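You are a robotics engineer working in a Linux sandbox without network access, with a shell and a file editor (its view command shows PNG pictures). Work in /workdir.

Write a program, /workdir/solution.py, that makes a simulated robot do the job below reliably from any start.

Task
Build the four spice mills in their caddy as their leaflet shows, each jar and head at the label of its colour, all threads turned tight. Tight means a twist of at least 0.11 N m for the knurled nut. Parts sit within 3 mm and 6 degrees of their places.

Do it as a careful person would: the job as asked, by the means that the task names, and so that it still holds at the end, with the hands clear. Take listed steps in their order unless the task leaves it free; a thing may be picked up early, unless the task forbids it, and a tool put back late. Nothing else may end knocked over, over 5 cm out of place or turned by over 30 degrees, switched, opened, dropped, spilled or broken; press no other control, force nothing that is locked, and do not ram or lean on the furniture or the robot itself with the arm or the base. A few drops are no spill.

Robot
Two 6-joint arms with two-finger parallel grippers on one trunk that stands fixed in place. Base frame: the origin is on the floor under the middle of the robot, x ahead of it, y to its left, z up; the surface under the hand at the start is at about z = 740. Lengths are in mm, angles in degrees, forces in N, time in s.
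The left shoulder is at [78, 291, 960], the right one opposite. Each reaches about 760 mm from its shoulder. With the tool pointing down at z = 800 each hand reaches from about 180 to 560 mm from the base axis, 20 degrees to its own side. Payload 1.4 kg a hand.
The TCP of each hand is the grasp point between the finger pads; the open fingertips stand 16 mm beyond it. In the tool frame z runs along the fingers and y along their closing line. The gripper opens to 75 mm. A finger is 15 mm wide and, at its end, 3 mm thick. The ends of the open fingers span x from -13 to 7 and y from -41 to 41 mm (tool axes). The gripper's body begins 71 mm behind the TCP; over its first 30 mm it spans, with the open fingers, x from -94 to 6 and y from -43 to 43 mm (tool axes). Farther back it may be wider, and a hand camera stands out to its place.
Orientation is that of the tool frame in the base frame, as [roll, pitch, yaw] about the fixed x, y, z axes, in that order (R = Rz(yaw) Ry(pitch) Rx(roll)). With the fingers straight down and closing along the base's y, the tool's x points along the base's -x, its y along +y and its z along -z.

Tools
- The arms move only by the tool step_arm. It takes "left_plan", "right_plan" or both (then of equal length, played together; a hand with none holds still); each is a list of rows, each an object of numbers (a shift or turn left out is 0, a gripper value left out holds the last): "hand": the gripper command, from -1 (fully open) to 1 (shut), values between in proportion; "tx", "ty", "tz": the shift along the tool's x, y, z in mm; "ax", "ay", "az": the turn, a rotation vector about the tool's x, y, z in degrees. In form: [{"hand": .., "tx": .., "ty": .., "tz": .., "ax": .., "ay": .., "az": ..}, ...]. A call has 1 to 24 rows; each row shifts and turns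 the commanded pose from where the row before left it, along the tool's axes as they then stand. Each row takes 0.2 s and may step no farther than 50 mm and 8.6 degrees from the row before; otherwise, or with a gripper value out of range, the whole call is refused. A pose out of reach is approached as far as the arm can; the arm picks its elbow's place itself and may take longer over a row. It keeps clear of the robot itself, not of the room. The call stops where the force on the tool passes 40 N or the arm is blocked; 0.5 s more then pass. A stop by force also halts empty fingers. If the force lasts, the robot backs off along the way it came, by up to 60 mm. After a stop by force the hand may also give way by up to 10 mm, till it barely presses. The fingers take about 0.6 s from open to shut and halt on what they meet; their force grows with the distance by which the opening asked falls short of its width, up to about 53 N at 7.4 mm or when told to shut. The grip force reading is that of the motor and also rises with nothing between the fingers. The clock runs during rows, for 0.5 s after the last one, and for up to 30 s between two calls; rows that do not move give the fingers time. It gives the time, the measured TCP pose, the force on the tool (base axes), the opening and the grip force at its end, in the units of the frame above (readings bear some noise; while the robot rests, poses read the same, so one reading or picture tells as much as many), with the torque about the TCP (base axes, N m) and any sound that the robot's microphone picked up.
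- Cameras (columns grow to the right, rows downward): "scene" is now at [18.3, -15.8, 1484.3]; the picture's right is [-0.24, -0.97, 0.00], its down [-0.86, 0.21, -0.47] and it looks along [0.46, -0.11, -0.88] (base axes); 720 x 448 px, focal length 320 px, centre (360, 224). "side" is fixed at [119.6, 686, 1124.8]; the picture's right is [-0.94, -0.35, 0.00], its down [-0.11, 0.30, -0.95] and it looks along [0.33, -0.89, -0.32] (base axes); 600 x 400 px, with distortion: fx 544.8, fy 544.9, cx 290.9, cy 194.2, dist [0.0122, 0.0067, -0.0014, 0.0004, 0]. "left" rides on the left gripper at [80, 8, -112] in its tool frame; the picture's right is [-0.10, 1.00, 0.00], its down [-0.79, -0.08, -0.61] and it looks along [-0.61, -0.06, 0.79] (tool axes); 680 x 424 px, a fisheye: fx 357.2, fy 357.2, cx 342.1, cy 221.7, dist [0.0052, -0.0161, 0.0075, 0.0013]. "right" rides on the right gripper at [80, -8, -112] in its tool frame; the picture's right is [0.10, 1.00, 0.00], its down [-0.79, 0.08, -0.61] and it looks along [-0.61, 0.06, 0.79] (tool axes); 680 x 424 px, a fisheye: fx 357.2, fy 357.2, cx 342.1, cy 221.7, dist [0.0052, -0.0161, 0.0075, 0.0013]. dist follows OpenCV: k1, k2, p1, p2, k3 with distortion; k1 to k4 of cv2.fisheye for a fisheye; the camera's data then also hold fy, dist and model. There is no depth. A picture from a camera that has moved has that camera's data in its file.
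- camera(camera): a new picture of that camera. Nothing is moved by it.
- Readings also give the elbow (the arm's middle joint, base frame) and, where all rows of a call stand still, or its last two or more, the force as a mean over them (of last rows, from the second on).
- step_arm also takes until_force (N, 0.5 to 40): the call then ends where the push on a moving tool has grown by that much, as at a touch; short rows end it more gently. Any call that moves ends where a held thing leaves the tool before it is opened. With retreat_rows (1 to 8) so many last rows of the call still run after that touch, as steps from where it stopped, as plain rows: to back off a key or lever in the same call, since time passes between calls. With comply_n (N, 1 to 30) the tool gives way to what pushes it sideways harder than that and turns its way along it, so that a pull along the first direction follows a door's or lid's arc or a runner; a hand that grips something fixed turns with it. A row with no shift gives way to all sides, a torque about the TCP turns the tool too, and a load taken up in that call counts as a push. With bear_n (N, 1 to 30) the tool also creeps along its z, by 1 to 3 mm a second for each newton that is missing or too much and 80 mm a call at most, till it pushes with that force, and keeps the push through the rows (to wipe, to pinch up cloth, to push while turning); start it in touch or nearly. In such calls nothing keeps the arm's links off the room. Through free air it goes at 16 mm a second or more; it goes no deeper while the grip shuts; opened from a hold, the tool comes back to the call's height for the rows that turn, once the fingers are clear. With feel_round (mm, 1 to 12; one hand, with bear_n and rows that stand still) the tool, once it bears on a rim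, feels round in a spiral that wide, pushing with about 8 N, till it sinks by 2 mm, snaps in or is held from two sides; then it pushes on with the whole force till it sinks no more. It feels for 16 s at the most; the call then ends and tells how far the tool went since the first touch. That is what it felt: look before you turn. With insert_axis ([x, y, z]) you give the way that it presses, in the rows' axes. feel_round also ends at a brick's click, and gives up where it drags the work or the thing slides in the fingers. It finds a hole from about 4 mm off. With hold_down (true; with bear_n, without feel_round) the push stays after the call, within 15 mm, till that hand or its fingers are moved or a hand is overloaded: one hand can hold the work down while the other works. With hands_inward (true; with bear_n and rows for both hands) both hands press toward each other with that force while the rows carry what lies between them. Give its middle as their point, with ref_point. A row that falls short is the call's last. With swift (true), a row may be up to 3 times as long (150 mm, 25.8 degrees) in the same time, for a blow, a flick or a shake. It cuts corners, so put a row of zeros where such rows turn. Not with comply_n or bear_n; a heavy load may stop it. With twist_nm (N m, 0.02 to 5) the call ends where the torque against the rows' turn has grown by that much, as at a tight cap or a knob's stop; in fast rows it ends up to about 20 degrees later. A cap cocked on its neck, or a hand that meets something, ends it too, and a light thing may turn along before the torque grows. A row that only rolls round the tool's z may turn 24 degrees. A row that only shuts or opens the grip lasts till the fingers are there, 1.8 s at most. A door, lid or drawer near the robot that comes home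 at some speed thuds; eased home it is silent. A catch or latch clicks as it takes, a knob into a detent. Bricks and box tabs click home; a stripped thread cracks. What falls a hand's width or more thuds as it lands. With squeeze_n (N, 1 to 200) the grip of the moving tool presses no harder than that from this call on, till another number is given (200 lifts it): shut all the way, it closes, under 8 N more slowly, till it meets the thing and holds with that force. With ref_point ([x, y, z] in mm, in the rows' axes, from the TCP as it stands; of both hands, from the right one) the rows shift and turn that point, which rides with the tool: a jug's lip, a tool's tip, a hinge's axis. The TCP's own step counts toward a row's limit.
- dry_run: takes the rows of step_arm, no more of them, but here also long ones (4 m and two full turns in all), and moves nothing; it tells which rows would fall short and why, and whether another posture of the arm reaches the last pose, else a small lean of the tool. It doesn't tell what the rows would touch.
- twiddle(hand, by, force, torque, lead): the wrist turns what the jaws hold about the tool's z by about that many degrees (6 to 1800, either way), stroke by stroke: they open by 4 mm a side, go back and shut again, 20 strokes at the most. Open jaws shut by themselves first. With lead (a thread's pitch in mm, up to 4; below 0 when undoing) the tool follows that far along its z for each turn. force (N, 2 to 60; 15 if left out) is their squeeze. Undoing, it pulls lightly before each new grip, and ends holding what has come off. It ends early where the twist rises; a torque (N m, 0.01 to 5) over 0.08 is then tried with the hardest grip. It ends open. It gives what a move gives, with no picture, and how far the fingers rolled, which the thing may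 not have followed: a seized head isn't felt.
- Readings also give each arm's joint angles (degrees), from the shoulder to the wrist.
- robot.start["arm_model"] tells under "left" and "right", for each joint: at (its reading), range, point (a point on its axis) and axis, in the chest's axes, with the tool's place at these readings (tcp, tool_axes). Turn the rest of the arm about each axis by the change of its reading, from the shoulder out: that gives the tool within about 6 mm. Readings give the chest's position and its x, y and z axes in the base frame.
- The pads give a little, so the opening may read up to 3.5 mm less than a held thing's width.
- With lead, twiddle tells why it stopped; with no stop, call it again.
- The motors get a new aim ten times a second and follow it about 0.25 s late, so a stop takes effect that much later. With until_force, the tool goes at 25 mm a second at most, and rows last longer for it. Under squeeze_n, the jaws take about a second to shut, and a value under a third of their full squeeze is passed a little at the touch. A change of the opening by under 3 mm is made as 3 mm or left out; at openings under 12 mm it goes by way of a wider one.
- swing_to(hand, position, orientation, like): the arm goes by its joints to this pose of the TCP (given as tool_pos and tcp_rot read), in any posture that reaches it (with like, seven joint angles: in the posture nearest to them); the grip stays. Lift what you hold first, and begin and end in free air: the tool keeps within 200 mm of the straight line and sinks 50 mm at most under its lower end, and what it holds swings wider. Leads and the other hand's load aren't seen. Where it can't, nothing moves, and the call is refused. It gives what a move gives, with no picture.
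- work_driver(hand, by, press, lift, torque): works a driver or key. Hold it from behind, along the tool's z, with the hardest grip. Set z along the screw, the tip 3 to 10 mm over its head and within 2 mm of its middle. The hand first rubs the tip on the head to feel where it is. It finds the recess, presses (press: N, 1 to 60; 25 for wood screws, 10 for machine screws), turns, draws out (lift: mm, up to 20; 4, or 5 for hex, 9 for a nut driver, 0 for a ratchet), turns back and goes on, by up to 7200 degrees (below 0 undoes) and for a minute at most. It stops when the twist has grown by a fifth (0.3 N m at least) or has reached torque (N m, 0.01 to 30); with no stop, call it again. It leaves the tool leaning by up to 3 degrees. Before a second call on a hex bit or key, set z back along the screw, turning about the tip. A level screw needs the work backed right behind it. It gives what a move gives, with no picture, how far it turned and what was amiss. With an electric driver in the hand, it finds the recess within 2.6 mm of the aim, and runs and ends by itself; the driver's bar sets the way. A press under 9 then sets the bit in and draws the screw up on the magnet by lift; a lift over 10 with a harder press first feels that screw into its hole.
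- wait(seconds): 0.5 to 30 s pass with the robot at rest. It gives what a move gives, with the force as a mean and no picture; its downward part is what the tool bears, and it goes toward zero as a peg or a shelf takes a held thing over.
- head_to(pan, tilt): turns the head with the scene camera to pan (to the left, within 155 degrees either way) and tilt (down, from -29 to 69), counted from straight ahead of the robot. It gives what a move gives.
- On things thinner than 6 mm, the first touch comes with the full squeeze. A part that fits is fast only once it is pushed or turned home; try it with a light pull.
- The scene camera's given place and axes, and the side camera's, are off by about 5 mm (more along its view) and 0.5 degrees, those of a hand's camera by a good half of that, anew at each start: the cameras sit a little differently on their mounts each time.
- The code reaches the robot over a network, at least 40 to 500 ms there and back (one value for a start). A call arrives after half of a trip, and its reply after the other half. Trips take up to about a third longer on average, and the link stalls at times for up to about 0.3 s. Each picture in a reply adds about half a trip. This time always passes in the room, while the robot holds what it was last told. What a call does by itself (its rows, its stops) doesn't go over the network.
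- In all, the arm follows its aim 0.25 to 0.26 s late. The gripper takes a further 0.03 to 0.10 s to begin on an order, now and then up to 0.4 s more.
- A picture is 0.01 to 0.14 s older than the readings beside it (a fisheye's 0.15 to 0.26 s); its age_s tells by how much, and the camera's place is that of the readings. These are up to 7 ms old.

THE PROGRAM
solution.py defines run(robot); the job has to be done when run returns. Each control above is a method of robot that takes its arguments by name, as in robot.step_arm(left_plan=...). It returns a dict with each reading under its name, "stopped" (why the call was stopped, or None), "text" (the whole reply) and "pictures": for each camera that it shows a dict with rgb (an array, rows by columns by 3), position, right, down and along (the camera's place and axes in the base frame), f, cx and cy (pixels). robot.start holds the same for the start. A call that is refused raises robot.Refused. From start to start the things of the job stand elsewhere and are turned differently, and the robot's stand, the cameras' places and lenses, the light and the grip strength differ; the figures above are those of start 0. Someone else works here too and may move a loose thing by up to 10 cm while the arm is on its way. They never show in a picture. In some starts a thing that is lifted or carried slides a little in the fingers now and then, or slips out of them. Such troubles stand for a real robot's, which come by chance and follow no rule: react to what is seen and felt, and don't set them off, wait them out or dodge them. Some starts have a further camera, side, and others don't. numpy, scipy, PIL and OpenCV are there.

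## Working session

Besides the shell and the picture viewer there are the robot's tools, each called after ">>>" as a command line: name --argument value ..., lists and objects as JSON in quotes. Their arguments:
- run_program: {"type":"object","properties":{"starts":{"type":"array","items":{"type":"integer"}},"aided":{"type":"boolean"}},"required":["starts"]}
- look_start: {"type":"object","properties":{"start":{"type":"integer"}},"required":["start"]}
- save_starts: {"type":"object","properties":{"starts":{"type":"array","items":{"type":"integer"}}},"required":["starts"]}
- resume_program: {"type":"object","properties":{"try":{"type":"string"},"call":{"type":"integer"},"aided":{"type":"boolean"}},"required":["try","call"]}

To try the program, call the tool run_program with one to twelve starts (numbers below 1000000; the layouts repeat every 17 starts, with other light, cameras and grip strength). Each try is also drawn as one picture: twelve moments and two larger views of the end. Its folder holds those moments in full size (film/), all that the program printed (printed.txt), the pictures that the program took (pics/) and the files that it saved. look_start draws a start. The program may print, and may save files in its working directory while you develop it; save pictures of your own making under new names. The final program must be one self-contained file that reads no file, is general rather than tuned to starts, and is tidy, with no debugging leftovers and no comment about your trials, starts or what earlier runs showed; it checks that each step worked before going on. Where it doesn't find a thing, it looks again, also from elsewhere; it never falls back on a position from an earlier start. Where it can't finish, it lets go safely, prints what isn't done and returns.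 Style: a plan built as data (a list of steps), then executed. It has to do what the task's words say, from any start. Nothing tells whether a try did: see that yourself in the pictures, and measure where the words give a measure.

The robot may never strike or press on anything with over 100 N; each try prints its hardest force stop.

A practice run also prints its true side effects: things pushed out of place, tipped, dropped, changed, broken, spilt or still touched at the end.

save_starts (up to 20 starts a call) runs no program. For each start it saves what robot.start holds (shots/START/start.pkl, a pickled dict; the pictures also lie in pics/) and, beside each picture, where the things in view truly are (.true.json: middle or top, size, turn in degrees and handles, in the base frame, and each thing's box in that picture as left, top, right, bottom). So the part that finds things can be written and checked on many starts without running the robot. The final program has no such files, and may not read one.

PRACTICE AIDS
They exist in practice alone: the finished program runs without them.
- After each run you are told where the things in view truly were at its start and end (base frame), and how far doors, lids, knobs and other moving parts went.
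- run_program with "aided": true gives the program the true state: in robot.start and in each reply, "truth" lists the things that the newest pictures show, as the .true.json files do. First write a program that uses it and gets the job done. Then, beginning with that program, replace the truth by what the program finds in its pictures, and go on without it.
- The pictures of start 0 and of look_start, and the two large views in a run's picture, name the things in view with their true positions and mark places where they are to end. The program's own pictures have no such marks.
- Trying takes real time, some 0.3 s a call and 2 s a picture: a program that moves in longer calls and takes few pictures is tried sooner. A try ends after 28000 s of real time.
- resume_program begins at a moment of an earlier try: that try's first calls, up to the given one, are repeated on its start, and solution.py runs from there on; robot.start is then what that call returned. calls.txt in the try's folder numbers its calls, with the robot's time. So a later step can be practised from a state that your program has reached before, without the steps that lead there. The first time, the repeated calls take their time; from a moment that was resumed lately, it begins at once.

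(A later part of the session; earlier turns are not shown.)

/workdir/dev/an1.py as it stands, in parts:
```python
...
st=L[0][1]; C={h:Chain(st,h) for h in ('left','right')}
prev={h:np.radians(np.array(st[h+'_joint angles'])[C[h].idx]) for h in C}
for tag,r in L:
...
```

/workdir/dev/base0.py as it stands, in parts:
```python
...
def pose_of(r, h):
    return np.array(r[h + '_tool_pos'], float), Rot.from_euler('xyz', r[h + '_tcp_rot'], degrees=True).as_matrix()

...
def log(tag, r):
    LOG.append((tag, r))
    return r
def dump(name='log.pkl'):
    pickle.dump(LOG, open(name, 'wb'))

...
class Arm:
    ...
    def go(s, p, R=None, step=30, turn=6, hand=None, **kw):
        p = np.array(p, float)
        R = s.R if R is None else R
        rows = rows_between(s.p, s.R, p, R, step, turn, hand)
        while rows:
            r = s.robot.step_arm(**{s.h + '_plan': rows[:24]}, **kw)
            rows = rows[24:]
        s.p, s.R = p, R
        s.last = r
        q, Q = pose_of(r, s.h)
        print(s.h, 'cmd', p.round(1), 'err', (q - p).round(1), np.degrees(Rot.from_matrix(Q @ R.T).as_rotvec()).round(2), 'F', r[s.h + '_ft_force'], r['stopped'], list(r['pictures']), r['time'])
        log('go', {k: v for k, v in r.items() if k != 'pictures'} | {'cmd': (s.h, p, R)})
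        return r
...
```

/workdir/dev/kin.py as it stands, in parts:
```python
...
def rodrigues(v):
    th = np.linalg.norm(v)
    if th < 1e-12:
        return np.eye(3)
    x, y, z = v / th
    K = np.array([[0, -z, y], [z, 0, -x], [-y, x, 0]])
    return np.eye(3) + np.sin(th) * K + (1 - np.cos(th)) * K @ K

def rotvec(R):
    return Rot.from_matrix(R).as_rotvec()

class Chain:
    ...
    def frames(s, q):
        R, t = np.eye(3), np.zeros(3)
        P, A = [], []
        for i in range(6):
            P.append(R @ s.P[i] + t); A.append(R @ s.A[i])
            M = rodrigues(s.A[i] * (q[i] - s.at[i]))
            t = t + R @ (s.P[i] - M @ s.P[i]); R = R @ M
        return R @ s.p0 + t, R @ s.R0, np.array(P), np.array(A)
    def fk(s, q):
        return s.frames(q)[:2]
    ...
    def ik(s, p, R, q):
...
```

>>> run_program --starts '[0,17,2]'

```text
start 0: the program ran to its end; ended at 291 s after 288 calls; force stops 0; side effects: none; picture: runs/004_start0/film.png
truly, at the start (base frame, mm): sea salt mill jar middle [302.0, 121.0, 800.0], turned 19.0 degrees; grinding ring middle [317.0, -74.0, 748.0], turned 53.0 degrees; grinding cone middle [381.0, 158.0, 753.0], turned 89.0 degrees; blue mill head middle [507.0, -449.0, 755.0], turned 173.0 degrees; pink salt mill jar middle [440.0, 61.0, 800.0], turned 29.0 degrees; grinding ring middle [293.0, -205.0, 748.0], turned 17.0 degrees; grinding cone middle [387.0, -94.0, 753.0], turned -2.0 degrees; red mill head middle [327.0, -434.0, 755.0], turned -162.0 degrees; pepper mill jar middle [486.0, 155.0, 800.0], turned 94.0 degrees; grinding ring middle [366.0, -200.0, 748.0], turned -107.0 degrees; grinding cone middle [383.0, -154.0, 753.0], turned -85.0 degrees; black mill head middle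 [300.0, -509.0, 755.0], turned -161.0 degrees; dill seed mill jar middle [315.0, 30.0, 800.0], turned -5.0 degrees; grinding ring middle [351.0, -328.0, 748.0], turned 72.0 degrees; grinding cone middle [345.0, -263.0, 753.0], turned -92.0 degrees; green mill head middle [433.0, -404.0, 755.0], turned -177.0 degrees
truly, at the end (base frame, mm): sea salt mill jar middle [302.0, 121.0, 800.0], turned 19.0 degrees; grinding ring middle [317.0, -74.0, 748.0], turned 53.0 degrees; grinding cone middle [381.0, 158.0, 753.0], turned 89.0 degrees; blue mill head middle [507.0, -449.0, 755.0], turned 173.0 degrees; pink salt mill jar middle [440.0, 61.0, 800.0], turned 29.0 degrees; grinding ring middle [293.0, -205.0, 748.0], turned 17.0 degrees; grinding cone middle [387.0, -94.0, 753.0], turned -2.0 degrees; red mill head middle [327.0, -434.0, 755.0], turned -162.0 degrees; pepper mill jar middle [486.0, 155.0, 800.0], turned 94.0 degrees; grinding ring middle [366.0, -200.0, 748.0], turned -107.0 degrees; grinding cone middle [383.0, -154.0, 753.0], turned -85.0 degrees; black mill head middle [300.0, -509.0, 755.0], turned -161.0 degrees; dill seed mill jar middle [315.0, 30.0, 800.0], turned -5.0 degrees; grinding ring middle [351.0, -328.0, 748.0], turned 72.0 degrees; grinding cone middle [345.0, -263.0, 753.0], turned -92.0 degrees; green mill head middle [376.0, -372.0, 755.0], turned -174.0 degrees

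left cmd [ 289.9 -166.7  967.3] err [-2.5  1.1 -6.9] [ 1.37  1.08 -1.96] F [2.8, -2.9, 1.7] None [] 227.4
left cmd [ 304.  -244.5  925.9] err [ 0.8 13.8  1.3] [2.08 0.94 2.37] F [-2.5, 4.4, -1.5] None [] 230.2
left cmd [ 406.3 -131.7  835.3] err [ -4.7   7.3 -17.2] [2.6  2.09 1.26] F [2.4, -2.9, 0.7] None [] 233.3
left cmd [ 406.3 -131.7  930. ] err [  3.9  -1.9 -19.5] [0.24 0.12 0.73] F [0.0, 1.2, -1.0] None [] 236.0
left cmd [370.1 -12.2 937.2] err [-0.7 -6.5  5.2] [-2.3  -0.98  0.98] F [-3.3, 3.4, -2.0] None [] 238.0
left cmd [370.1 -12.2 937.2] err [-3.  -3.2  5.5] [-1.43 -0.28  0.22] F [-3.3, 2.9, -1.9] None [] 238.7
left cmd [339.1  90.7 948. ] err [-2.9  5.8 -3.1] [ 2.72  1.14 -1.15] F [1.3, -1.2, 0.4] None [] 241.9
left cmd [391.  160.7 940.3] err [ 3.3 -6.6  0.9] [-2.45 -1.77  0.42] F [-3.1, 2.0, -0.9] None [] 244.8
left cmd [445.8 149.6 981.8] err [ 0.3 -4.1  6.6] [-1.34 -1.81  1.36] F [-4.9, 1.8, -1.2] None [] 247.3
left cmd [437.7 180.8 984.1] err [-3.5 -3.6 -7.6] [ 0.36  2.31 -1.92] F [2.5, -0.8, 0.5] None [] 250.8
left cmd [447.5 197.4 935.4] err [ 0.5 -1.1 -2.8] [ 0.14 -1.09  0.96] F [-3.8, 2.1, -2.0] None [] 253.2
left cmd [409.6 112.8 951.3] err [4.9 3.2 4.1] [-0.03 -1.82 -1.67] F [-3.9, 1.9, -2.4] None [] 255.8
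left cmd [412.2 160.4 932.8] err [-5.7 -1.4 -6.7] [ 0.46  3.28 -2.36] F [2.9, -1.1, 0.7] None [] 259.2
left cmd [417.2 166.5 918.9] err [-4.1  1.6 -8.6] [ 0.51  3.31 -1.55] F [3.6, -0.6, 0.4] None [] 261.9
left cmd [442.5 163.8 985.1] err [ 9.7 -0.7  3.6] [ 0.06 -3.51  1.34] F [-3.4, 1.2, -2.3] None [] 265.0
left cmd [395.8 217.6 982.6] err [-9.7 -3.8 -3.1] [-0.68  3.81  0.35] F [1.3, -1.0, 0.6] None [] 267.5
left cmd [380.  183.1 983.6] err [-3.5  0.8 -3.7] [ 0.39  2.72 -1.25] F [2.9, 0.1, 0.9] None [] 270.1
left cmd [435.2 242.1 954. ] err [0.5 0.  1.8] [ 0.39 -0.96  1.59] F [-3.1, -1.0, -1.2] None [] 274.8
left cmd [439.7 135.3 923.2] err [ 3.4 -2.5  3.8] [-1.81 -1.75 -1.04] F [-4.0, 0.4, -1.0] None [] 277.6
left cmd [439.7 135.3 930. ] err [ 0.6 -1.6  2.4] [-1.24 -1.08 -0.92] F [-3.0, 1.7, -1.4] None [] 279.7
left cmd [ 278.6 -141.3  930. ] err [-1.5 -0.1  7.6] [-2.11 -0.11 -2.82] F [-2.8, 3.7, -1.1] None [] 283.6
left cmd [ 278.6 -141.3  904.6] err [-4.3  5.8 14.5] [-0.43  0.74 -0.99] F [-0.4, -0.1, 0.1] None [] 284.4
left cmd [ 278.6 -141.3  980. ] err [ 3.  -7.7 13.7] [-4.03 -1.21 -0.93] F [-2.5, 3.7, -2.2] None [] 286.9
left cmd [ 250.  330. 1000.] err [ 4.9 -0.3 -3.5] [ 0.41 -0.59  1.7 ] F [-0.4, 0.1, -0.4] None [] 290.7

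start 17: the program ran to its end; ended at 295 s after 288 calls; force stops 0; side effects: none; picture: runs/004_start17/film.png
truly, at the start (base frame, mm): sea salt mill jar middle [302.0, 121.0, 800.0], turned 19.0 degrees; grinding ring middle [317.0, -74.0, 748.0], turned 53.0 degrees; grinding cone middle [381.0, 158.0, 753.0], turned 89.0 degrees; blue mill head middle [507.0, -449.0, 755.0], turned 173.0 degrees; pink salt mill jar middle [440.0, 61.0, 800.0], turned 29.0 degrees; grinding ring middle [293.0, -205.0, 748.0], turned 17.0 degrees; grinding cone middle [387.0, -94.0, 753.0], turned -2.0 degrees; red mill head middle [327.0, -434.0, 755.0], turned -162.0 degrees; pepper mill jar middle [486.0, 155.0, 800.0], turned 94.0 degrees; grinding ring middle [366.0, -200.0, 748.0], turned -107.0 degrees; grinding cone middle [383.0, -154.0, 753.0], turned -85.0 degrees; black mill head middle [300.0, -509.0, 755.0], turned -161.0 degrees; dill seed mill jar middle [315.0, 30.0, 800.0], turned -5.0 degrees; grinding ring middle [351.0, -328.0, 748.0], turned 72.0 degrees; grinding cone middle [345.0, -263.0, 753.0], turned -92.0 degrees; green mill head middle [433.0, -404.0, 755.0], turned -177.0 degrees
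truly, at the end (base frame, mm): sea salt mill jar middle [302.0, 121.0, 800.0], turned 19.0 degrees; grinding ring middle [317.0, -74.0, 748.0], turned 53.0 degrees; grinding cone middle [381.0, 158.0, 753.0], turned 89.0 degrees; blue mill head middle [507.0, -449.0, 755.0], turned 173.0 degrees; pink salt mill jar middle [440.0, 61.0, 800.0], turned 29.0 degrees; grinding ring middle [293.0, -205.0, 748.0], turned 17.0 degrees; grinding cone middle [387.0, -94.0, 753.0], turned -2.0 degrees; red mill head middle [327.0, -434.0, 755.0], turned -162.0 degrees; pepper mill jar middle [486.0, 155.0, 800.0], turned 94.0 degrees; grinding ring middle [366.0, -200.0, 748.0], turned -107.0 degrees; grinding cone middle [383.0, -154.0, 753.0], turned -85.0 degrees; black mill head middle [300.0, -509.0, 755.0], turned -161.0 degrees; dill seed mill jar middle [315.0, 30.0, 800.0], turned -5.0 degrees; grinding ring middle [351.0, -328.0, 748.0], turned 72.0 degrees; grinding cone middle [345.0, -263.0, 753.0], turned -92.0 degrees; green mill head middle [433.0, -404.0, 755.0], turned -177.0 degrees
ft cmd [ 289.9 -166.7  967.3] err [-1.3  1.7 -5.9] [ 1.15  1.03 -1.91] F [1.8, -3.3, 3.0] None [] 230.1
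left cmd [ 304.  -244.5  925.9] err [ 1.9 13.  -0.2] [2.18 0.71 1.95] F [-2.6, 5.0, -0.4] None [] 232.9
left cmd [ 406.3 -131.7  835.3] err [ -5.3   8.3 -18.8] [3.07 2.05 1.34] F [3.3, -2.9, -0.7] None [] 236.0
left cmd [ 406.3 -131.7  930. ] err [  2.8  -0.1 -17.8] [ 0.35 -0.09  0.91] F [0.5, -0.6, -1.5] None [] 238.8
left cmd [370.1 -12.2 937.2] err [-0.7 -5.1  6.5] [-1.76 -0.66  0.35] F [-3.1, 3.4, -1.8] None [] 241.0
left cmd [370.1 -12.2 937.2] err [-1.5 -3.8  6.7] [-1.5  -0.4   0.13] F [-2.7, 3.0, -1.8] None [] 241.8
left cmd [339.1  90.7 948. ] err [-2.5  4.6 -2.7] [ 2.57  1.02 -1.15] F [1.7, -0.8, 1.1] None [] 244.9
left cmd [391.  160.7 940.3] err [ 2.3 -7.8  0.5] [-2.31 -1.62  0.12] F [-3.7, 0.9, -1.4] None [] 247.8
left cmd [445.8 149.6 981.8] err [ 1.1 -4.4  6.9] [-1.02 -1.38  0.64] F [-2.9, 1.1, -2.1] None [] 250.6
left cmd [437.7 180.8 984.1] err [-3.1 -2.9 -6.8] [ 0.59  2.54 -2.39] F [2.7, -1.9, 1.0] None [] 254.0
left cmd [447.5 197.4 935.4] err [2.2 0.6 0.4] [ 0.18 -1.22  0.77] F [-3.8, 0.6, -2.0] None [] 256.3
left cmd [409.6 112.8 951.3] err [1.8 3.5 5. ] [ 0.08 -1.53 -1.17] F [-5.2, 1.8, -1.0] None [] 259.2
left cmd [412.2 160.4 932.8] err [-5.5 -1.4 -7.6] [ 0.31  3.14 -2.32] F [2.8, -2.0, -0.8] None [] 262.6
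left cmd [417.2 166.5 918.9] err [-4.3  2.5 -9. ] [ 0.4   3.48 -1.56] F [3.7, -1.8, 0.1] None [] 265.3
left cmd [442.5 163.8 985.1] err [7.5 0.  3. ] [ 0.06 -3.51  1.34] F [-4.9, 0.4, -1.7] None [] 268.5
left cmd [395.8 217.6 982.6] err [-10.4  -3.3  -1.4] [-0.55  3.42  0.28] F [2.8, -1.1, 0.6] None [] 271.0
left cmd [380.  183.1 983.6] err [-7.4  2.7 -5.6] [ 0.47  3.63 -1.73] F [2.6, -1.2, 0.5] None [] 273.5
left cmd [435.2 242.1 954. ] err [1.5 0.9 1.9] [ 0.31 -1.07  1.53] F [-3.6, -0.3, -0.9] None [] 278.3
left cmd [439.7 135.3 923.2] err [ 1.9 -2.5  2.1] [-1.71 -1.75 -0.85] F [-3.3, 0.5, -0.7] None [] 281.0
left cmd [439.7 135.3 930. ] err [-0.4 -1.9  1.9] [-1.24 -1.08 -0.92] F [-2.9, 0.5, -1.4] None [] 283.1
left cmd [ 278.6 -141.3  930. ] err [-0.5 -2.5  8. ] [-2.3  -0.16 -2.66] F [-2.5, 4.1, -2.2] None [] 287.1
left cmd [ 278.6 -141.3  904.6] err [-3.9  5.1 13.5] [-0.24  0.79 -0.95] F [0.5, 0.3, 0.3] None [] 288.0
left cmd [ 278.6 -141.3  980. ] err [-0.5 -0.9 10.6] [-2.11 -0.14 -0.92] F [-2.3, 4.9, -2.3] None [] 290.7
left cmd [ 250.  330. 1000.] err [ 4.7  0.  -2. ] [ 0.51 -0.59  1.9 ] F [-0.4, -0.7, -1.9] None [] 294.5

start 2: the program ran to its end; ended at 285 s after 288 calls; force stops 0; side effects: none; picture: runs/004_start2/film.png
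truly, at the start (base frame, mm): sea salt mill jar middle [369.0, 230.0, 800.0], turned -165.0 degrees; grinding ring middle [497.0, 143.0, 748.0], turned -157.0 degrees; grinding cone middle [538.0, 33.0, 753.0], turned -177.0 degrees; blue mill head middle [450.0, -376.0, 755.0], turned 143.0 degrees; pink salt mill jar middle [411.0, 152.0, 800.0], turned 157.0 degrees; grinding ring middle [320.0, -44.0, 748.0], turned 82.0 degrees; grinding cone middle [314.0, 9.0, 753.0], turned -162.0 degrees; red mill head middle [345.0, -249.0, 755.0], turned -139.0 degrees; pepper mill jar middle [551.0, 221.0, 800.0], turned 40.0 degrees; grinding ring middle [278.0, 204.0, 748.0], turned 2.0 degrees; grinding cone middle [374.0, 73.0, 753.0], turned -110.0 degrees; black mill head middle [333.0, -391.0, 755.0], turned 69.0 degrees; dill seed mill jar middle [303.0, 73.0, 800.0], turned -88.0 degrees; grinding ring middle [385.0, -177.0, 748.0], turned -67.0 degrees; grinding cone middle [317.0, -176.0, 753.0], turned -3.0 degrees; green mill head middle [470.0, -295.0, 755.0], turned -81.0 degrees
truly, at the end (base frame, mm): sea salt mill jar middle [369.0, 230.0, 800.0], turned -165.0 degrees; grinding ring middle [497.0, 143.0, 748.0], turned -157.0 degrees; grinding cone middle [538.0, 33.0, 753.0], turned -177.0 degrees; blue mill head middle [450.0, -376.0, 755.0], turned 143.0 degrees; pink salt mill jar middle [411.0, 152.0, 800.0], turned 157.0 degrees; grinding ring middle [320.0, -44.0, 748.0], turned 82.0 degrees; grinding cone middle [314.0, 9.0, 753.0], turned -162.0 degrees; red mill head middle [345.0, -249.0, 755.0], turned -139.0 degrees; pepper mill jar middle [551.0, 221.0, 800.0], turned 40.0 degrees; grinding ring middle [278.0, 204.0, 748.0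], turned 2.0 degrees; grinding cone middle [374.0, 73.0, 753.0], turned -110.0 degrees; black mill head middle [333.0, -391.0, 755.0], turned 69.0 degrees; dill seed mill jar middle [303.0, 73.0, 800.0], turned -88.0 degrees; grinding ring middle [385.0, -177.0, 748.0], turned -67.0 degrees; grinding cone middle [317.0, -176.0, 753.0], turned -3.0 degrees; green mill head middle [470.0, -295.0, 755.0], turned -81.0 degrees

left cmd [ 289.9 -166.7  967.3] err [-0.4  1.3 -8.7] [ 1.07  0.98 -1.21] F [2.1, -4.7, 2.4] None [] 223.1
left cmd [ 304.  -244.5  925.9] err [ 1.  13.9  1.6] [1.87 0.67 2.19] F [-1.9, 2.8, 0.5] None [] 225.8
left cmd [ 406.3 -131.7  835.3] err [ -5.8   9.3 -16.3] [2.9  2.16 1.42] F [2.7, -2.3, 0.1] None [] 228.8
left cmd [ 406.3 -131.7  930. ] err [  3.7  -2.1 -18.3] [0.06 0.03 0.93] F [0.0, -0.1, -1.0] None [] 231.4
left cmd [370.1 -12.2 937.2] err [-2.2 -5.5  5.1] [-1.7  -0.95  0.59] F [-4.1, 3.8, -2.1] None [] 233.5
left cmd [370.1 -12.2 937.2] err [-2.6 -4.8  6.8] [-1.52 -0.81  0.07] F [-3.3, 2.7, -1.6] None [] 234.3
left cmd [339.1  90.7 948. ] err [-4.6  3.7 -2.8] [ 2.67  1.2  -1.49] F [2.1, -1.4, 1.2] None [] 237.3
left cmd [391.  160.7 940.3] err [-0.6 -5.1  1.4] [-1.81 -1.28  0.12] F [-4.2, 2.3, -1.6] None [] 240.2
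left cmd [445.8 149.6 981.8] err [ 2.2 -7.   7.6] [-1.51 -1.91  1.16] F [-4.8, 0.7, -1.1] None [] 242.7
left cmd [437.7 180.8 984.1] err [-3.1 -3.2 -7.4] [ 0.5   3.02 -2.47] F [3.5, -2.4, 1.4] None [] 245.9
left cmd [447.5 197.4 935.4] err [ 1.1 -2.4 -3.1] [ 0.22 -1.13  0.77] F [-4.2, 0.9, -2.7] None [] 248.2
left cmd [409.6 112.8 951.3] err [5.  5.6 5.2] [ 0.03 -1.94 -1.56] F [-3.9, 2.6, -2.0] None [] 250.8
left cmd [412.2 160.4 932.8] err [-7.1 -1.8 -6.9] [ 0.44  3.38 -2.56] F [2.9, -1.9, 0.6] None [] 254.0
left cmd [417.2 166.5 918.9] err [-4.5  2.1 -9.1] [ 0.73  3.45 -1.61] F [2.2, -1.9, 1.1] None [] 256.6
left cmd [442.5 163.8 985.1] err [ 8.7 -2.5  2.8] [ 0.17 -3.59  1.15] F [-3.7, 0.8, -1.8] None [] 259.7
left cmd [395.8 217.6 982.6] err [-4.9 -4.9 -5.8] [-0.52  2.32 -0.05] F [1.6, -1.2, 1.2] None [] 262.3
left cmd [380.  183.1 983.6] err [-7.2  2.1 -7.7] [ 0.46  3.63 -1.53] F [1.6, 0.1, 0.9] None [] 264.8
left cmd [435.2 242.1 954. ] err [ 1.5 -1.2  0.6] [ 0.29 -0.98  1.79] F [-3.7, -0.9, -1.0] None [] 269.4
left cmd [439.7 135.3 923.2] err [ 5.7 -2.1  4.7] [-2.   -1.94 -0.96] F [-3.5, 0.8, -1.7] None [] 272.0
left cmd [439.7 135.3 930. ] err [ 1.9 -0.9  0.6] [-1.45 -1.   -0.76] F [-4.3, 0.5, -1.4] None [] 274.1
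left cmd [ 278.6 -141.3  930. ] err [-2.1 -1.8  8.7] [-2.37 -0.28 -2.79] F [-3.4, 4.9, -2.0] None [] 278.0
left cmd [ 278.6 -141.3  904.6] err [-4.2  4.  15.4] [-0.87  0.52 -1.2 ] F [0.1, 0.8, 0.8] None [] 279.0
left cmd [ 278.6 -141.3  980. ] err [-0.6 -2.6  9.9] [-2.17 -0.26 -0.94] F [-1.5, 3.9, -1.9] None [] 281.6
left cmd [ 250.  330. 1000.] err [ 5.8  0.2 -0.8] [ 0.62 -0.99  1.81] F [0.7, 0.0, -1.4] None [] 285.4
```

```bash
ls /workdir/runs; df -h /workdir
```

```text
002_start1
003_start0
004_start0
004_start17
004_start2
Filesystem      Size  Used Avail Use% Mounted on
/dev/vda        252G  1.8G   80G   3% /
```

```bash
cd /workdir; cat > dev/cam.py <<'E'
import numpy as np, cv2
class Cam:
    def __init__(s, pic):
        s.p = np.array(pic['position'], float)
        M = np.array([pic['right'], pic['down'], pic['along']], float).T
        u, _, vt = np.linalg.svd(M); s.R = u @ vt
        s.f = np.array([pic['f'], pic.get('fy', pic['f'])]); s.c = np.array([pic['cx'], pic['cy']])
        s.fish = pic.get('model') == 'fisheye'
        s.k = np.array(pic.get('dist', [0] * 4))
        s.rgb = pic['rgb']
    def pix(s, X):
        """camera-frame points to pixels"""
        X = np.asarray(X, float)
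        if not s.fish:
            return X[..., :2] / X[..., 2:] * s.f + s.c
        r = np.hypot(X[..., 0], X[..., 1]) + 1e-9
        t = np.arctan2(r, X[..., 2]); t2 = t * t; k = s.k
        d = t * (1 + t2 * (k[0] + t2 * (k[1] + t2 * (k[2] + t2 * k[3]))))
        return X[..., :2] * (d / r)[..., None] * s.f + s.c
    def project(s, X):
        return s.pix((np.asarray(X) - s.p) @ s.R)
    def local_rays(s, uv):
        m = (np.asarray(uv, float) - s.c) / s.f
        if not s.fish:
            v = np.concatenate([m, np.ones_like(m[..., :1])], -1)
            return v / np.linalg.norm(v, axis=-1, keepdims=True)
        d = np.linalg.norm(m, axis=-1) + 1e-12; t = d.copy(); k = s.k
        for _ in range(6):
            t2 = t * t
            t = d / (1 + t2 * (k[0] + t2 * (k[1] + t2 * (k[2] + t2 * k[3]))))
        return np.concatenate([m * (np.sin(t) / d)[..., None], np.cos(t)[..., None]], -1)
    def rays(s, uv):
        return s.local_rays(uv) @ s.R.T
    def on_plane(s, uv, z):
        d = s.rays(uv)
        return s.p + d * ((z - s.p[2]) / d[..., 2:])
E
cat > dev/ba0.py <<'E'
import sys; sys.path.insert(0,'dev')
from kin import *; from base0 import *; from cam import *
import scipy.sparse as sp
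from scipy.sparse.linalg import spsolve
np.set_printoptions(precision=2, suppress=True, linewidth=200)
run=sys.argv[1]
L=pickle.load(open(run+'/log.pkl','rb'))
st=L[0][1]; C={h:Chain(st,h) for h in ('left','right')}
V=[]; last=None; lastgo=None
for tag,r in L:
    if tag=='go': lastgo=r
    if tag=='wait': last=r
    if tag=='shot':
        h=list(r['pictures'])[0]
        V.append(dict(h=h,cam=Cam(r['pictures'][h]),r=last,go=lastgo))
masks={}
for h in C:
    S=np.array([cv2.GaussianBlur(v['cam'].rgb,(0,0),1).astype(np.float32) for v in V if v['h']==h])
    sd=np.median(np.abs(S-np.median(S,0)),0).max(-1)
    m=(sd>12).astype(np.uint8); m[330:]=0; m=cv2.erode(cv2.morphologyEx(m,cv2.MORPH_CLOSE,np.ones((3,3))),np.ones((9,9)))
    masks[h]=m*255
cv2.imwrite('v/mask.png',np.hstack([masks['left'],masks['right']]))
sift=cv2.SIFT_create(1500,contrastThreshold=0.02,enable_precise_upscale=True)
for v in V:
    g=cv2.cvtColor(v['cam'].rgb,cv2.COLOR_RGB2GRAY)
    k,d=sift.detectAndCompute(g,masks[v['h']])
    v['uv']=np.array([x.pt for x in k]); d=np.sqrt(d/d.sum(1,keepdims=True)); v['d']=d; v['b']=v['cam'].local_rays(v['uv']); v['sz']=np.array([x.size for x in k])
print('feat',np.median([len(v['uv']) for v in V]))
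par={}
def find(a):
    while par.setdefault(a,a)!=a:
        par[a]=par[par[a]]; a=par[a]
    return a
npairs=0
for i,a in enumerate(V):
    for j in range(i):
        b=V[j]
        S=a['d']@b['d'].T
        o=np.argsort(-S,1)[:,:2]; s=np.take_along_axis(S,o,1); dd=np.sqrt(np.maximum(2-2*s,0))
        ok=(dd[:,0]<0.72*dd[:,1])&(S.argmax(0)[o[:,0]]==np.arange(len(o)))
        ia=np.nonzero(ok)[0]; ib=o[ok,0]
        k=(a['b'][ia,2]>.4)&(b['b'][ib,2]>.4); ia=ia[k]; ib=ib[k]
        if len(ia)<25: continue
        pa=a['b'][ia,:2]/a['b'][ia,2:]; pb=b['b'][ib,:2]/b['b'][ib,2:]
        E,m=cv2.findEssentialMat(pa,pb,np.eye(3),cv2.RANSAC,0.999,1.2/357)
        if m is None or m.sum()<20: continue
        npairs+=1
        for x,y in zip(ia[m.ravel()>0],ib[m.ravel()>0]): par[find((i,x))]=find((j,y))
T={}
for k in list(par): T.setdefault(find(k),[]).append(k)
T=[t for t in T.values() if len(t)>=4 and len(set(i for i,_ in t))==len(t)]
print('pairs',npairs,'tracks',len(T))
Rs=np.array([v['cam'].R for v in V]); ps=np.array([v['cam'].p for v in V]); R0=Rs.copy(); p0=ps.copy()
X=[];obs=[]
for t in T:
    D=np.array([Rs[i]@V[i]['b'][k] for i,k in t]); M=np.eye(3)-D[:,:,None]*D[:,None,:]
    A=M.sum(0)
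    if np.linalg.eigvalsh(A)[0]<0.005*len(t): continue
    x=np.linalg.solve(A,np.einsum('nij,nj->i',M,ps[[i for i,_ in t]]))
    if np.linalg.norm(x-[450,-100,760])>700: continue
    for i,k in t: obs.append((i,len(X),*V[i]['b'][k]))
    X.append(x)
X=np.array(X); obs=np.array(obs); ci=obs[:,0].astype(int); pi=obs[:,1].astype(int); B=obs[:,2:]
e1=np.cross(B,[0,1,0]); e1/=np.linalg.norm(e1,axis=1)[:,None]; Eb=np.stack([e1,np.cross(B,e1)],1)
def skew(v):
    K=np.zeros(v.shape[:-1]+(3,3)); K[...,0,1]=-v[...,2];K[...,0,2]=v[...,1];K[...,1,0]=v[...,2];K[...,1,2]=-v[...,0];K[...,2,0]=-v[...,1];K[...,2,1]=v[...,0]; return K
n=len(V); m=len(X)
for it,sc in enumerate([20,20,10,10,5,5,3,3,2,2,1,1,1,.7,.7,.7,.7,.7,.7,.7]):
    d=X[pi]-ps[ci]; nd=np.linalg.norm(d,axis=1); u=d/nd[:,None]
    G=np.einsum('nij,nkj->nik',Eb,Rs[ci])*357
    r=np.einsum('nik,nk->ni',G,u)
    Jx=np.einsum('nik,nkl->nil',G,np.eye(3)-u[:,:,None]*u[:,None,:])/nd[:,None,None]
    Jr=np.einsum('nik,nkl->nil',G,skew(u))
    w=1/np.sqrt(1+(r**2).sum(1)/sc**2)
    J=np.concatenate([-Jx,Jr,Jx],2)*w[:,None,None]
    cols=np.concatenate([ci[:,None]*6+np.arange(6),6*n+pi[:,None]*3+np.arange(3)],1)
    N=len(ci); Js=sp.csr_matrix((J.ravel(),np.repeat(cols,2,0).ravel(),np.arange(0,18*N+1,9)),shape=(2*N,6*n+3*m))
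    pw=np.r_[np.tile([1/15]*3+[1/.1]*3,n),np.full(3*m,.005)]*.4
    pr=np.r_[np.hstack([ps-p0,Rot.from_matrix(Rs@R0.transpose(0,2,1)).as_rotvec()]).ravel(),np.zeros(3*m)]
    H=(Js.T@Js+sp.diags(pw**2)).tocsc(); g=Js.T@(r*w[:,None]).ravel()+pw**2*pr
    dx=-spsolve(H,g)
    dc=dx[:6*n].reshape(n,6); ps+=dc[:,:3]; Rs=Rot.from_rotvec(dc[:,3:]).as_matrix()@Rs; X+=dx[6*n:].reshape(m,3)
rr=np.linalg.norm(r,axis=1)
print('med',np.median(rr),'in',(rr<1).mean(),len(rr))
out=[]
for i,v in enumerate(V):
    h=v['h']; r_=v['r']; tp,tR=pose_of(r_,h)
    out.append(dict(h=h,p=ps[i],R=Rs[i],p0=p0[i],R0=R0[i],tp=tp,tR=tR,q=np.radians(np.array(r_[h+'_joint angles'])[C[h].idx]),n=int(((ci==i)&(rr<1)).sum()),cmd=v['go']['cmd'],F=r_[h+'_ft_force'],M=r_[h+'_moment']))
pickle.dump((st,out,X),open(run+'/ba.pkl','wb'))
if len(sys.argv)>2:
  for o in out[::4]:
    dR=o['R']@o['R0'].T
    print(o['h'][0],o['n'],'q',np.degrees(o['q']).round(0),'cam',o['p']-o['p0'],'tcp',o['p']+dR@(o['tp']-o['p0'])-o['tp'],'rot',np.degrees(rotvec(dR)))
E
time python3 dev/ba0.py runs/004_start0 v; python3 dev/ba0.py runs/004_start17;  python3 dev/ba0.py runs/004_start2
```

```text
feat 1112.5
pairs 2172 tracks 2095
med 0.3632972572682111 in 0.7671916010498687 15240
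r 142 q [-25.  -1. 109.  49.  80. -27.] cam [-8.02  1.68 -3.02] tcp [-6.23  0.99  0.15] rot [ 4.04 -1.18 -2.53]
r 118 q [-10.   7. 123.  38.  88.  -7.] cam [-3.07  0.55  2.73] tcp [-1.76  0.17  4.19] rot [ 3.05 -0.78 -2.92]
r 141 q [ -7. -18. 144.  23. 101.   8.] cam [-1.4   2.76 -2.61] tcp [-1.8   1.61 -2.62] rot [ 3.39 -1.2  -2.02]
r 53 q [-27.   4. 131.  32.  92. -19.] cam [-0.92  4.36 -2.53] tcp [ 1.27  5.89 -0.4 ] rot [ 3.84 -1.89 -2.59]
r 101 q [ -7.  21.  78.  76.  85. -27.] cam [-9.23 -2.76  3.48] tcp [-5.71 -2.62  6.47] rot [ 2.75 -0.7  -3.21]
r 121 q [  2.  -2. 114.  63.  96.  52.] cam [0.06 0.28 5.41] tcp [-3.06  0.48  3.24] rot [ 2.17 -0.41 -3.16]
r 260 q [ 27. -13. 125.  42.  96.  21.] cam [-6.01 -3.2  -0.95] tcp [-5.7  -6.43 -1.45] rot [ 1.07  0.42 -2.1 ]
r 74 q [29. 17. 93. 77. 77. 88.] cam [ 8.89 -4.44  4.05] tcp [ 4.52 -6.67  4.37] rot [-0.53  0.52 -3.55]
r 144 q [ 28.  31.  77.  64. 100.  26.] cam [-3.31 -3.84  4.36] tcp [-3.97 -8.08  3.9 ] rot [ 0.47  0.24 -2.9 ]
r 95 q [ -7.  14. 123.  28.  69. -52.] cam [-3.33 -4.11  1.2 ] tcp [ 0.31 -4.11  5.42] rot [ 2.88  0.36 -2.47]
r 211 q [ 50. -13. 124.  43. 101.   8.] cam [-4.75 -9.55 -3.17] tcp [ -2.93 -13.28  -4.7 ] rot [-0.18  0.78 -2.11]
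r 43 q [-21.  24. 106.  42. 103.  27.] cam [2.94 3.66 6.94] tcp [1.52 6.35 3.63] rot [ 3.52 -1.59 -2.8 ]
l 104 q [ 30.  14. 102.  63.  86.  19.] cam [ 1.99 -2.01  2.17] tcp [2.78 2.6  1.57] rot [-0.78  0.74  4.66]
l 147 q [ 42.  13.  89.  79. 114.  78.] cam [ 7.8  -2.87 -1.06] tcp [ 3.77  2.28 -1.09] rot [-1.43 -1.09  4.29]
l 108 q [40. 14. 95. 69. 81. 82.] cam [12.25 -0.64  3.8 ] tcp [6.6  4.77 2.64] rot [0.29 1.36 4.94]
l 214 q [ 61.  28.  74.  71. 122.  65.] cam [ 4.42  1.49 -5.56] tcp [ 3.23  8.2  -6.07] rot [-1.41  0.02  3.63]
l 232 q [ 53.   8. 106.  30. 103.  12.] cam [-1.01  5.09 -6.68] tcp [ 0.82  8.18 -7.96] rot [-1.79  2.02  2.33]
l 187 q [43. 26. 79. 40. 93.  9.] cam [-2.83  3.54 -2.29] tcp [-1.03  6.84 -3.84] rot [-1.83  2.23  2.64]
l 148 q [65. 48. 42. 66. 98. 12.] cam [ 0.16  9.41 -6.5 ] tcp [ 3.34 13.71 -9.02] rot [-0.09  2.1   3.47]
l 112 q [ 36.   6. 106.  46.  84. -16.] cam [-3.94  4.56 -3.07] tcp [-0.64  6.6  -2.73] rot [-1.6   2.    3.51]
l 112 q [18. 32. 73. 67. 95. -7.] cam [-1.85 -2.92  2.88] tcp [ 0.94 -0.26  4.42] rot [-2.39 -0.07  4.45]
l 164 q [17. 33. 59. 80. 92. 28.] cam [ 1.44 -5.19  6.09] tcp [ 0.81 -1.44  5.78] rot [-2.1   0.01  4.42]
l 6 q [ 20.  31.  76.  68.  67. -68.] cam [-7.06  7.73  0.84] tcp [-0.12  5.51  3.98] rot [-1.38  2.16  4.6 ]
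feat 1004.0
pairs 2234 tracks 2019
med 0.38461097344083367 in 0.7691412312467667 15464
feat 870.0
pairs 2061 tracks 1734
med 0.3481410596365003 in 0.7800400243626555 11493
real	3m31.823s
user	5m0.420s
sys	0m2.296s
```

```bash
cd /workdir
cat > dev/fit0.py <<'E'
import sys; sys.path.insert(0,'dev')
from kin import *; from base0 import *
from scipy.optimize import least_squares
np.set_printoptions(precision=2, suppress=True, linewidth=220)
def grav(c,q):
    p,R,P,A=c.frames(q)
    W=p-166.3*R[:,2]-44*R[:,0]
    pts=[((P[1]+P[2])/2,1.4,1),((P[2]+P[3])/2,1.0,2),((P[3]+W)/2,.45,3),(W+20*R[:,2],.4,4),(W+75*R[:,2]+15*R[:,0],.7,5)]
    t=np.zeros(6)
    for x,m,k in pts:
        t[:k+1]+=np.einsum('ij,ij->i',np.cross(x-P[:k+1],[0,0,-9.81*m]),A[:k+1])/1000
    return t
for run in sys.argv[1:]:
    st,out,X=pickle.load(open(run+'/ba.pkl','rb'))
    C={h:Chain(st,h) for h in ('left','right')}
    out=[o for o in out if o['n']>=70]
    for o in out:
        c=C[o['h']]; o['q']=c.ik(o['tp'],o['tR'],o['q'])[0]; o['g']=grav(c,o['q']); o['qc']=c.ik(o['cmd'][1],o['cmd'][2],o['q'])[0]
        o['lag']=np.tanh(np.degrees(o['qc']-o['q'])/np.array([.1,.4,.4,.5,.4,.3]))
        o['mp']=o['tR'].T@(o['p0']-o['tp']); o['mR']=o['tR'].T@o['R0']
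    for name,use in (('off',(1,0,0,0)),('off+grav',(1,1,0,0)),('off+grav+lag',(1,1,1,0)),('off+grav+sgn',(1,1,0,1)),('all',(1,1,1,1))):
        def res(x,ret=False):
            rr=[]; G=rodrigues(np.radians(x[:3]))
            for o in out:
                y=x[7:37] if o['h']=='left' else x[37:]
                q=o['q']+np.radians(y[:6]*use[0]+y[12:18]*o['g']*use[1]+y[18:24]*o['lag']*use[2]+y[24:30]*np.tanh(o['g']/.05)*use[3])
                p,R=C[o['h']].fk(q)
                pc=p+R@(o['mp']+y[6:9]); Rc=R@rodrigues(np.radians(y[9:12]))@o['mR']
                pb=G@(o['p']-[400,-100,900])*(1+x[6]/100)+[400,-100,900]+x[3:6]
                rr.append(np.r_[pb-pc,np.degrees(rotvec(G@o['R']@Rc.T))*6])
            rr=np.array(rr)
            if ret: return rr
            pr=np.tile(np.r_[[.1]*6,[.2]*3,[.5]*3,[.3]*6,[.5]*6,[1]*6],2)
            return np.r_[rr.ravel(),x[7:]*pr,x[:7]*.01]
        s=least_squares(res,np.zeros(67),loss='soft_l1',max_nfev=8)
        rr=res(s.x,True)
        print(run,name,'mad mm',1.48*np.median(np.abs(rr[:,:3]),0),'deg',1.48*np.median(np.abs(rr[:,3:]),0)/6,'G',s.x[:7])
        if name in('off+grav','all'):
            for y in (s.x[7:37],s.x[37:]): print('   off',y[:6],'mount',y[6:12],'grav',y[12:18],*(('lag',y[18:24],'sgn',y[24:]) if name=='all' else ()))
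E
export OMP_NUM_THREADS=1; time python3 dev/fit0.py runs/004_start0 runs/004_start17 runs/004_start2
```

```text
runs/004_start0 off mad mm [2.53 2.65 2.07] deg [0.6  0.22 0.24] G [-0.25  1.42  0.27 -1.12  0.15 -0.76  0.51]
runs/004_start0 off+grav mad mm [2.25 2.54 2.38] deg [0.52 0.21 0.28] G [-0.19  1.38  0.24 -1.07  0.18 -0.65  0.53]
   off [-1.67 -0.15 -0.22  1.14 -1.87  2.34] mount [-0.03 -0.49 -0.26  0.5  -0.36 -1.27] grav [ 0.    0.06  0.    0.82 -0.08 -0.02]
   off [-1.19  0.05 -0.46  2.13 -1.68  0.84] mount [ 0.12 -0.08 -0.57 -0.27 -0.77  0.97] grav [-0.    0.03 -0.06  0.5  -0.35  0.  ]
runs/004_start0 off+grav+lag mad mm [2.25 2.37 2.63] deg [0.55 0.26 0.22] G [-0.23  1.25  0.25 -0.94  0.15 -0.63  0.53]
runs/004_start0 off+grav+sgn mad mm [2.42 2.64 2.5 ] deg [0.52 0.2  0.27] G [-0.22  1.24  0.39 -0.93  0.23 -0.57  0.45]
runs/004_start0 all mad mm [2.29 2.27 2.54] deg [0.64 0.28 0.22] G [-0.31  1.1   0.38 -0.77  0.16 -0.55  0.46]
   off [-1.48 -0.13 -0.11  0.96 -1.76  2.25] mount [ 0.   -0.47 -0.18  0.78 -0.6  -1.22] grav [ 0.    0.07  0.04  0.61 -0.18 -0.02] lag [-0.19 -0.17 -0.06  0.1  -0.17 -0.07] sgn [-0.   -0.13 -0.11  0.11  0.02 -0.42]
   off [-1.15 -0.01 -0.28  1.81 -1.75  0.83] mount [ 0.13 -0.03 -0.52 -0.31 -0.79  0.86] grav [-0.    0.04 -0.02  0.19 -0.03 -0.  ] lag [-0.15 -0.1  -0.16 -0.22 -0.36 -0.05] sgn [-0.   -0.01 -0.27  0.13 -0.58 -0.03]
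runs/004_start17 off mad mm [2.35 1.74 1.21] deg [0.42 0.27 0.22] G [ 0.28  2.5   0.46 -2.69  0.9  -1.34  0.12]
runs/004_start17 off+grav mad mm [1.62 1.18 1.08] deg [0.24 0.19 0.17] G [ 0.2   2.73  0.8  -5.24  2.12 -1.2  -0.24]
   off [-1.54  0.18 -0.94  2.65 -2.48  3.1 ] mount [-2.59 -1.15 -0.15  0.13 -0.03 -0.93] grav [ 0.    0.03  0.05  0.47  1.13 -0.11]
   off [-0.76  0.96 -1.49  2.89 -1.85  0.8 ] mount [-1.82 -0.01 -0.45 -0.6  -0.43  0.88] grav [-0.    0.    0.04  0.61 -0.37  0.09]
runs/004_start17 off+grav+lag mad mm [2.84 1.43 1.82] deg [0.56 0.17 0.11] G [ 0.02  1.38  0.31 -0.93  0.4  -0.61  0.28]
runs/004_start17 off+grav+sgn mad mm [1.61 1.26 1.02] deg [0.21 0.17 0.17] G [ 0.21  2.74  0.81 -5.2   2.18 -1.23 -0.21]
runs/004_start17 all mad mm [2.81 1.46 1.56] deg [0.51 0.18 0.14] G [ 0.    1.41  0.36 -0.92  0.44 -0.56  0.25]
   off [-1.52 -0.06 -0.13  1.31 -1.92  2.16] mount [-0.78 -0.43 -0.04  0.35 -0.1  -1.33] grav [ 0.    0.06 -0.05  0.48 -0.16 -0.02] lag [-0.15 -0.09  0.02  0.   -0.12 -0.04] sgn [-0.   -0.06 -0.13  0.12  0.05 -0.31]
   off [-1.17  0.09 -0.34  1.59 -1.64  0.82] mount [-0.4   0.01 -0.27 -0.61 -0.76  0.82] grav [-0.    0.04  0.01  0.23 -0.12  0.01] lag [-0.17 -0.05 -0.08 -0.09 -0.24 -0.02] sgn [ 0.    0.09 -0.33  0.28 -0.56  0.11]
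runs/004_start2 off mad mm [1.73 2.31 1.89] deg [0.24 0.24 0.19] G [-0.05  1.14 -0.24 -1.71 -1.38 -0.7   0.75]
runs/004_start2 off+grav mad mm [0.87 0.95 0.59] deg [0.12 0.13 0.19] G [-0.06  1.57 -1.17 -8.62 -8.76 -1.2  -0.11]
   off [ 1.27 -0.56 -1.13  0.12 -1.24 -0.63] mount [-3.53  0.41  1.72  0.05 -0.24 -0.41] grav [-0.    0.06  0.19  0.42  0.98 -0.87]
   off [-2.18 -0.39  0.18  2.46 -2.1  -0.53] mount [-0.73  0.2  -2.57 -0.01  0.32 -0.45] grav [0.   0.03 0.09 0.41 1.2  0.61]
runs/004_start2 off+grav+lag mad mm [0.6  0.47 0.47] deg [0.07 0.09 0.06] G [ -0.01   1.67  -1.31  -9.47 -10.12  -1.69  -0.24]
runs/004_start2 off+grav+sgn mad mm [0.94 0.93 0.63] deg [0.1  0.1  0.16] G [-0.03  1.62 -1.23 -8.65 -9.15 -1.08 -0.12]
runs/004_start2 all mad mm [1.02 1.48 0.86] deg [0.1  0.11 0.08] G [ 0.1   1.5  -0.53 -4.67 -3.69 -0.73  0.36]
   off [ 0.55 -0.42 -0.1   0.29 -1.12 -1.04] mount [-2.02  0.72  0.33  0.05 -0.31 -0.74] grav [-0.    0.08 -0.03  0.54  0.1  -0.01] lag [-0.15 -0.07 -0.03 -0.06 -0.09 -0.07] sgn [ 0.   -0.31 -0.08  0.06  0.16 -0.1 ]
   off [-1.8   0.28 -0.92  3.25 -2.37 -0.29] mount [-1.59  0.44 -0.5   0.03  0.01 -0.92] grav [-0.    0.04  0.21 -0.01  0.41  0.01] lag [-0.17  0.02 -0.02  0.   -0.18 -0.1 ] sgn [ 0.    0.18 -0.76  0.04 -0.11  0.1 ]
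real	1m36.589s
user	1m35.994s
sys	0m0.077s
```

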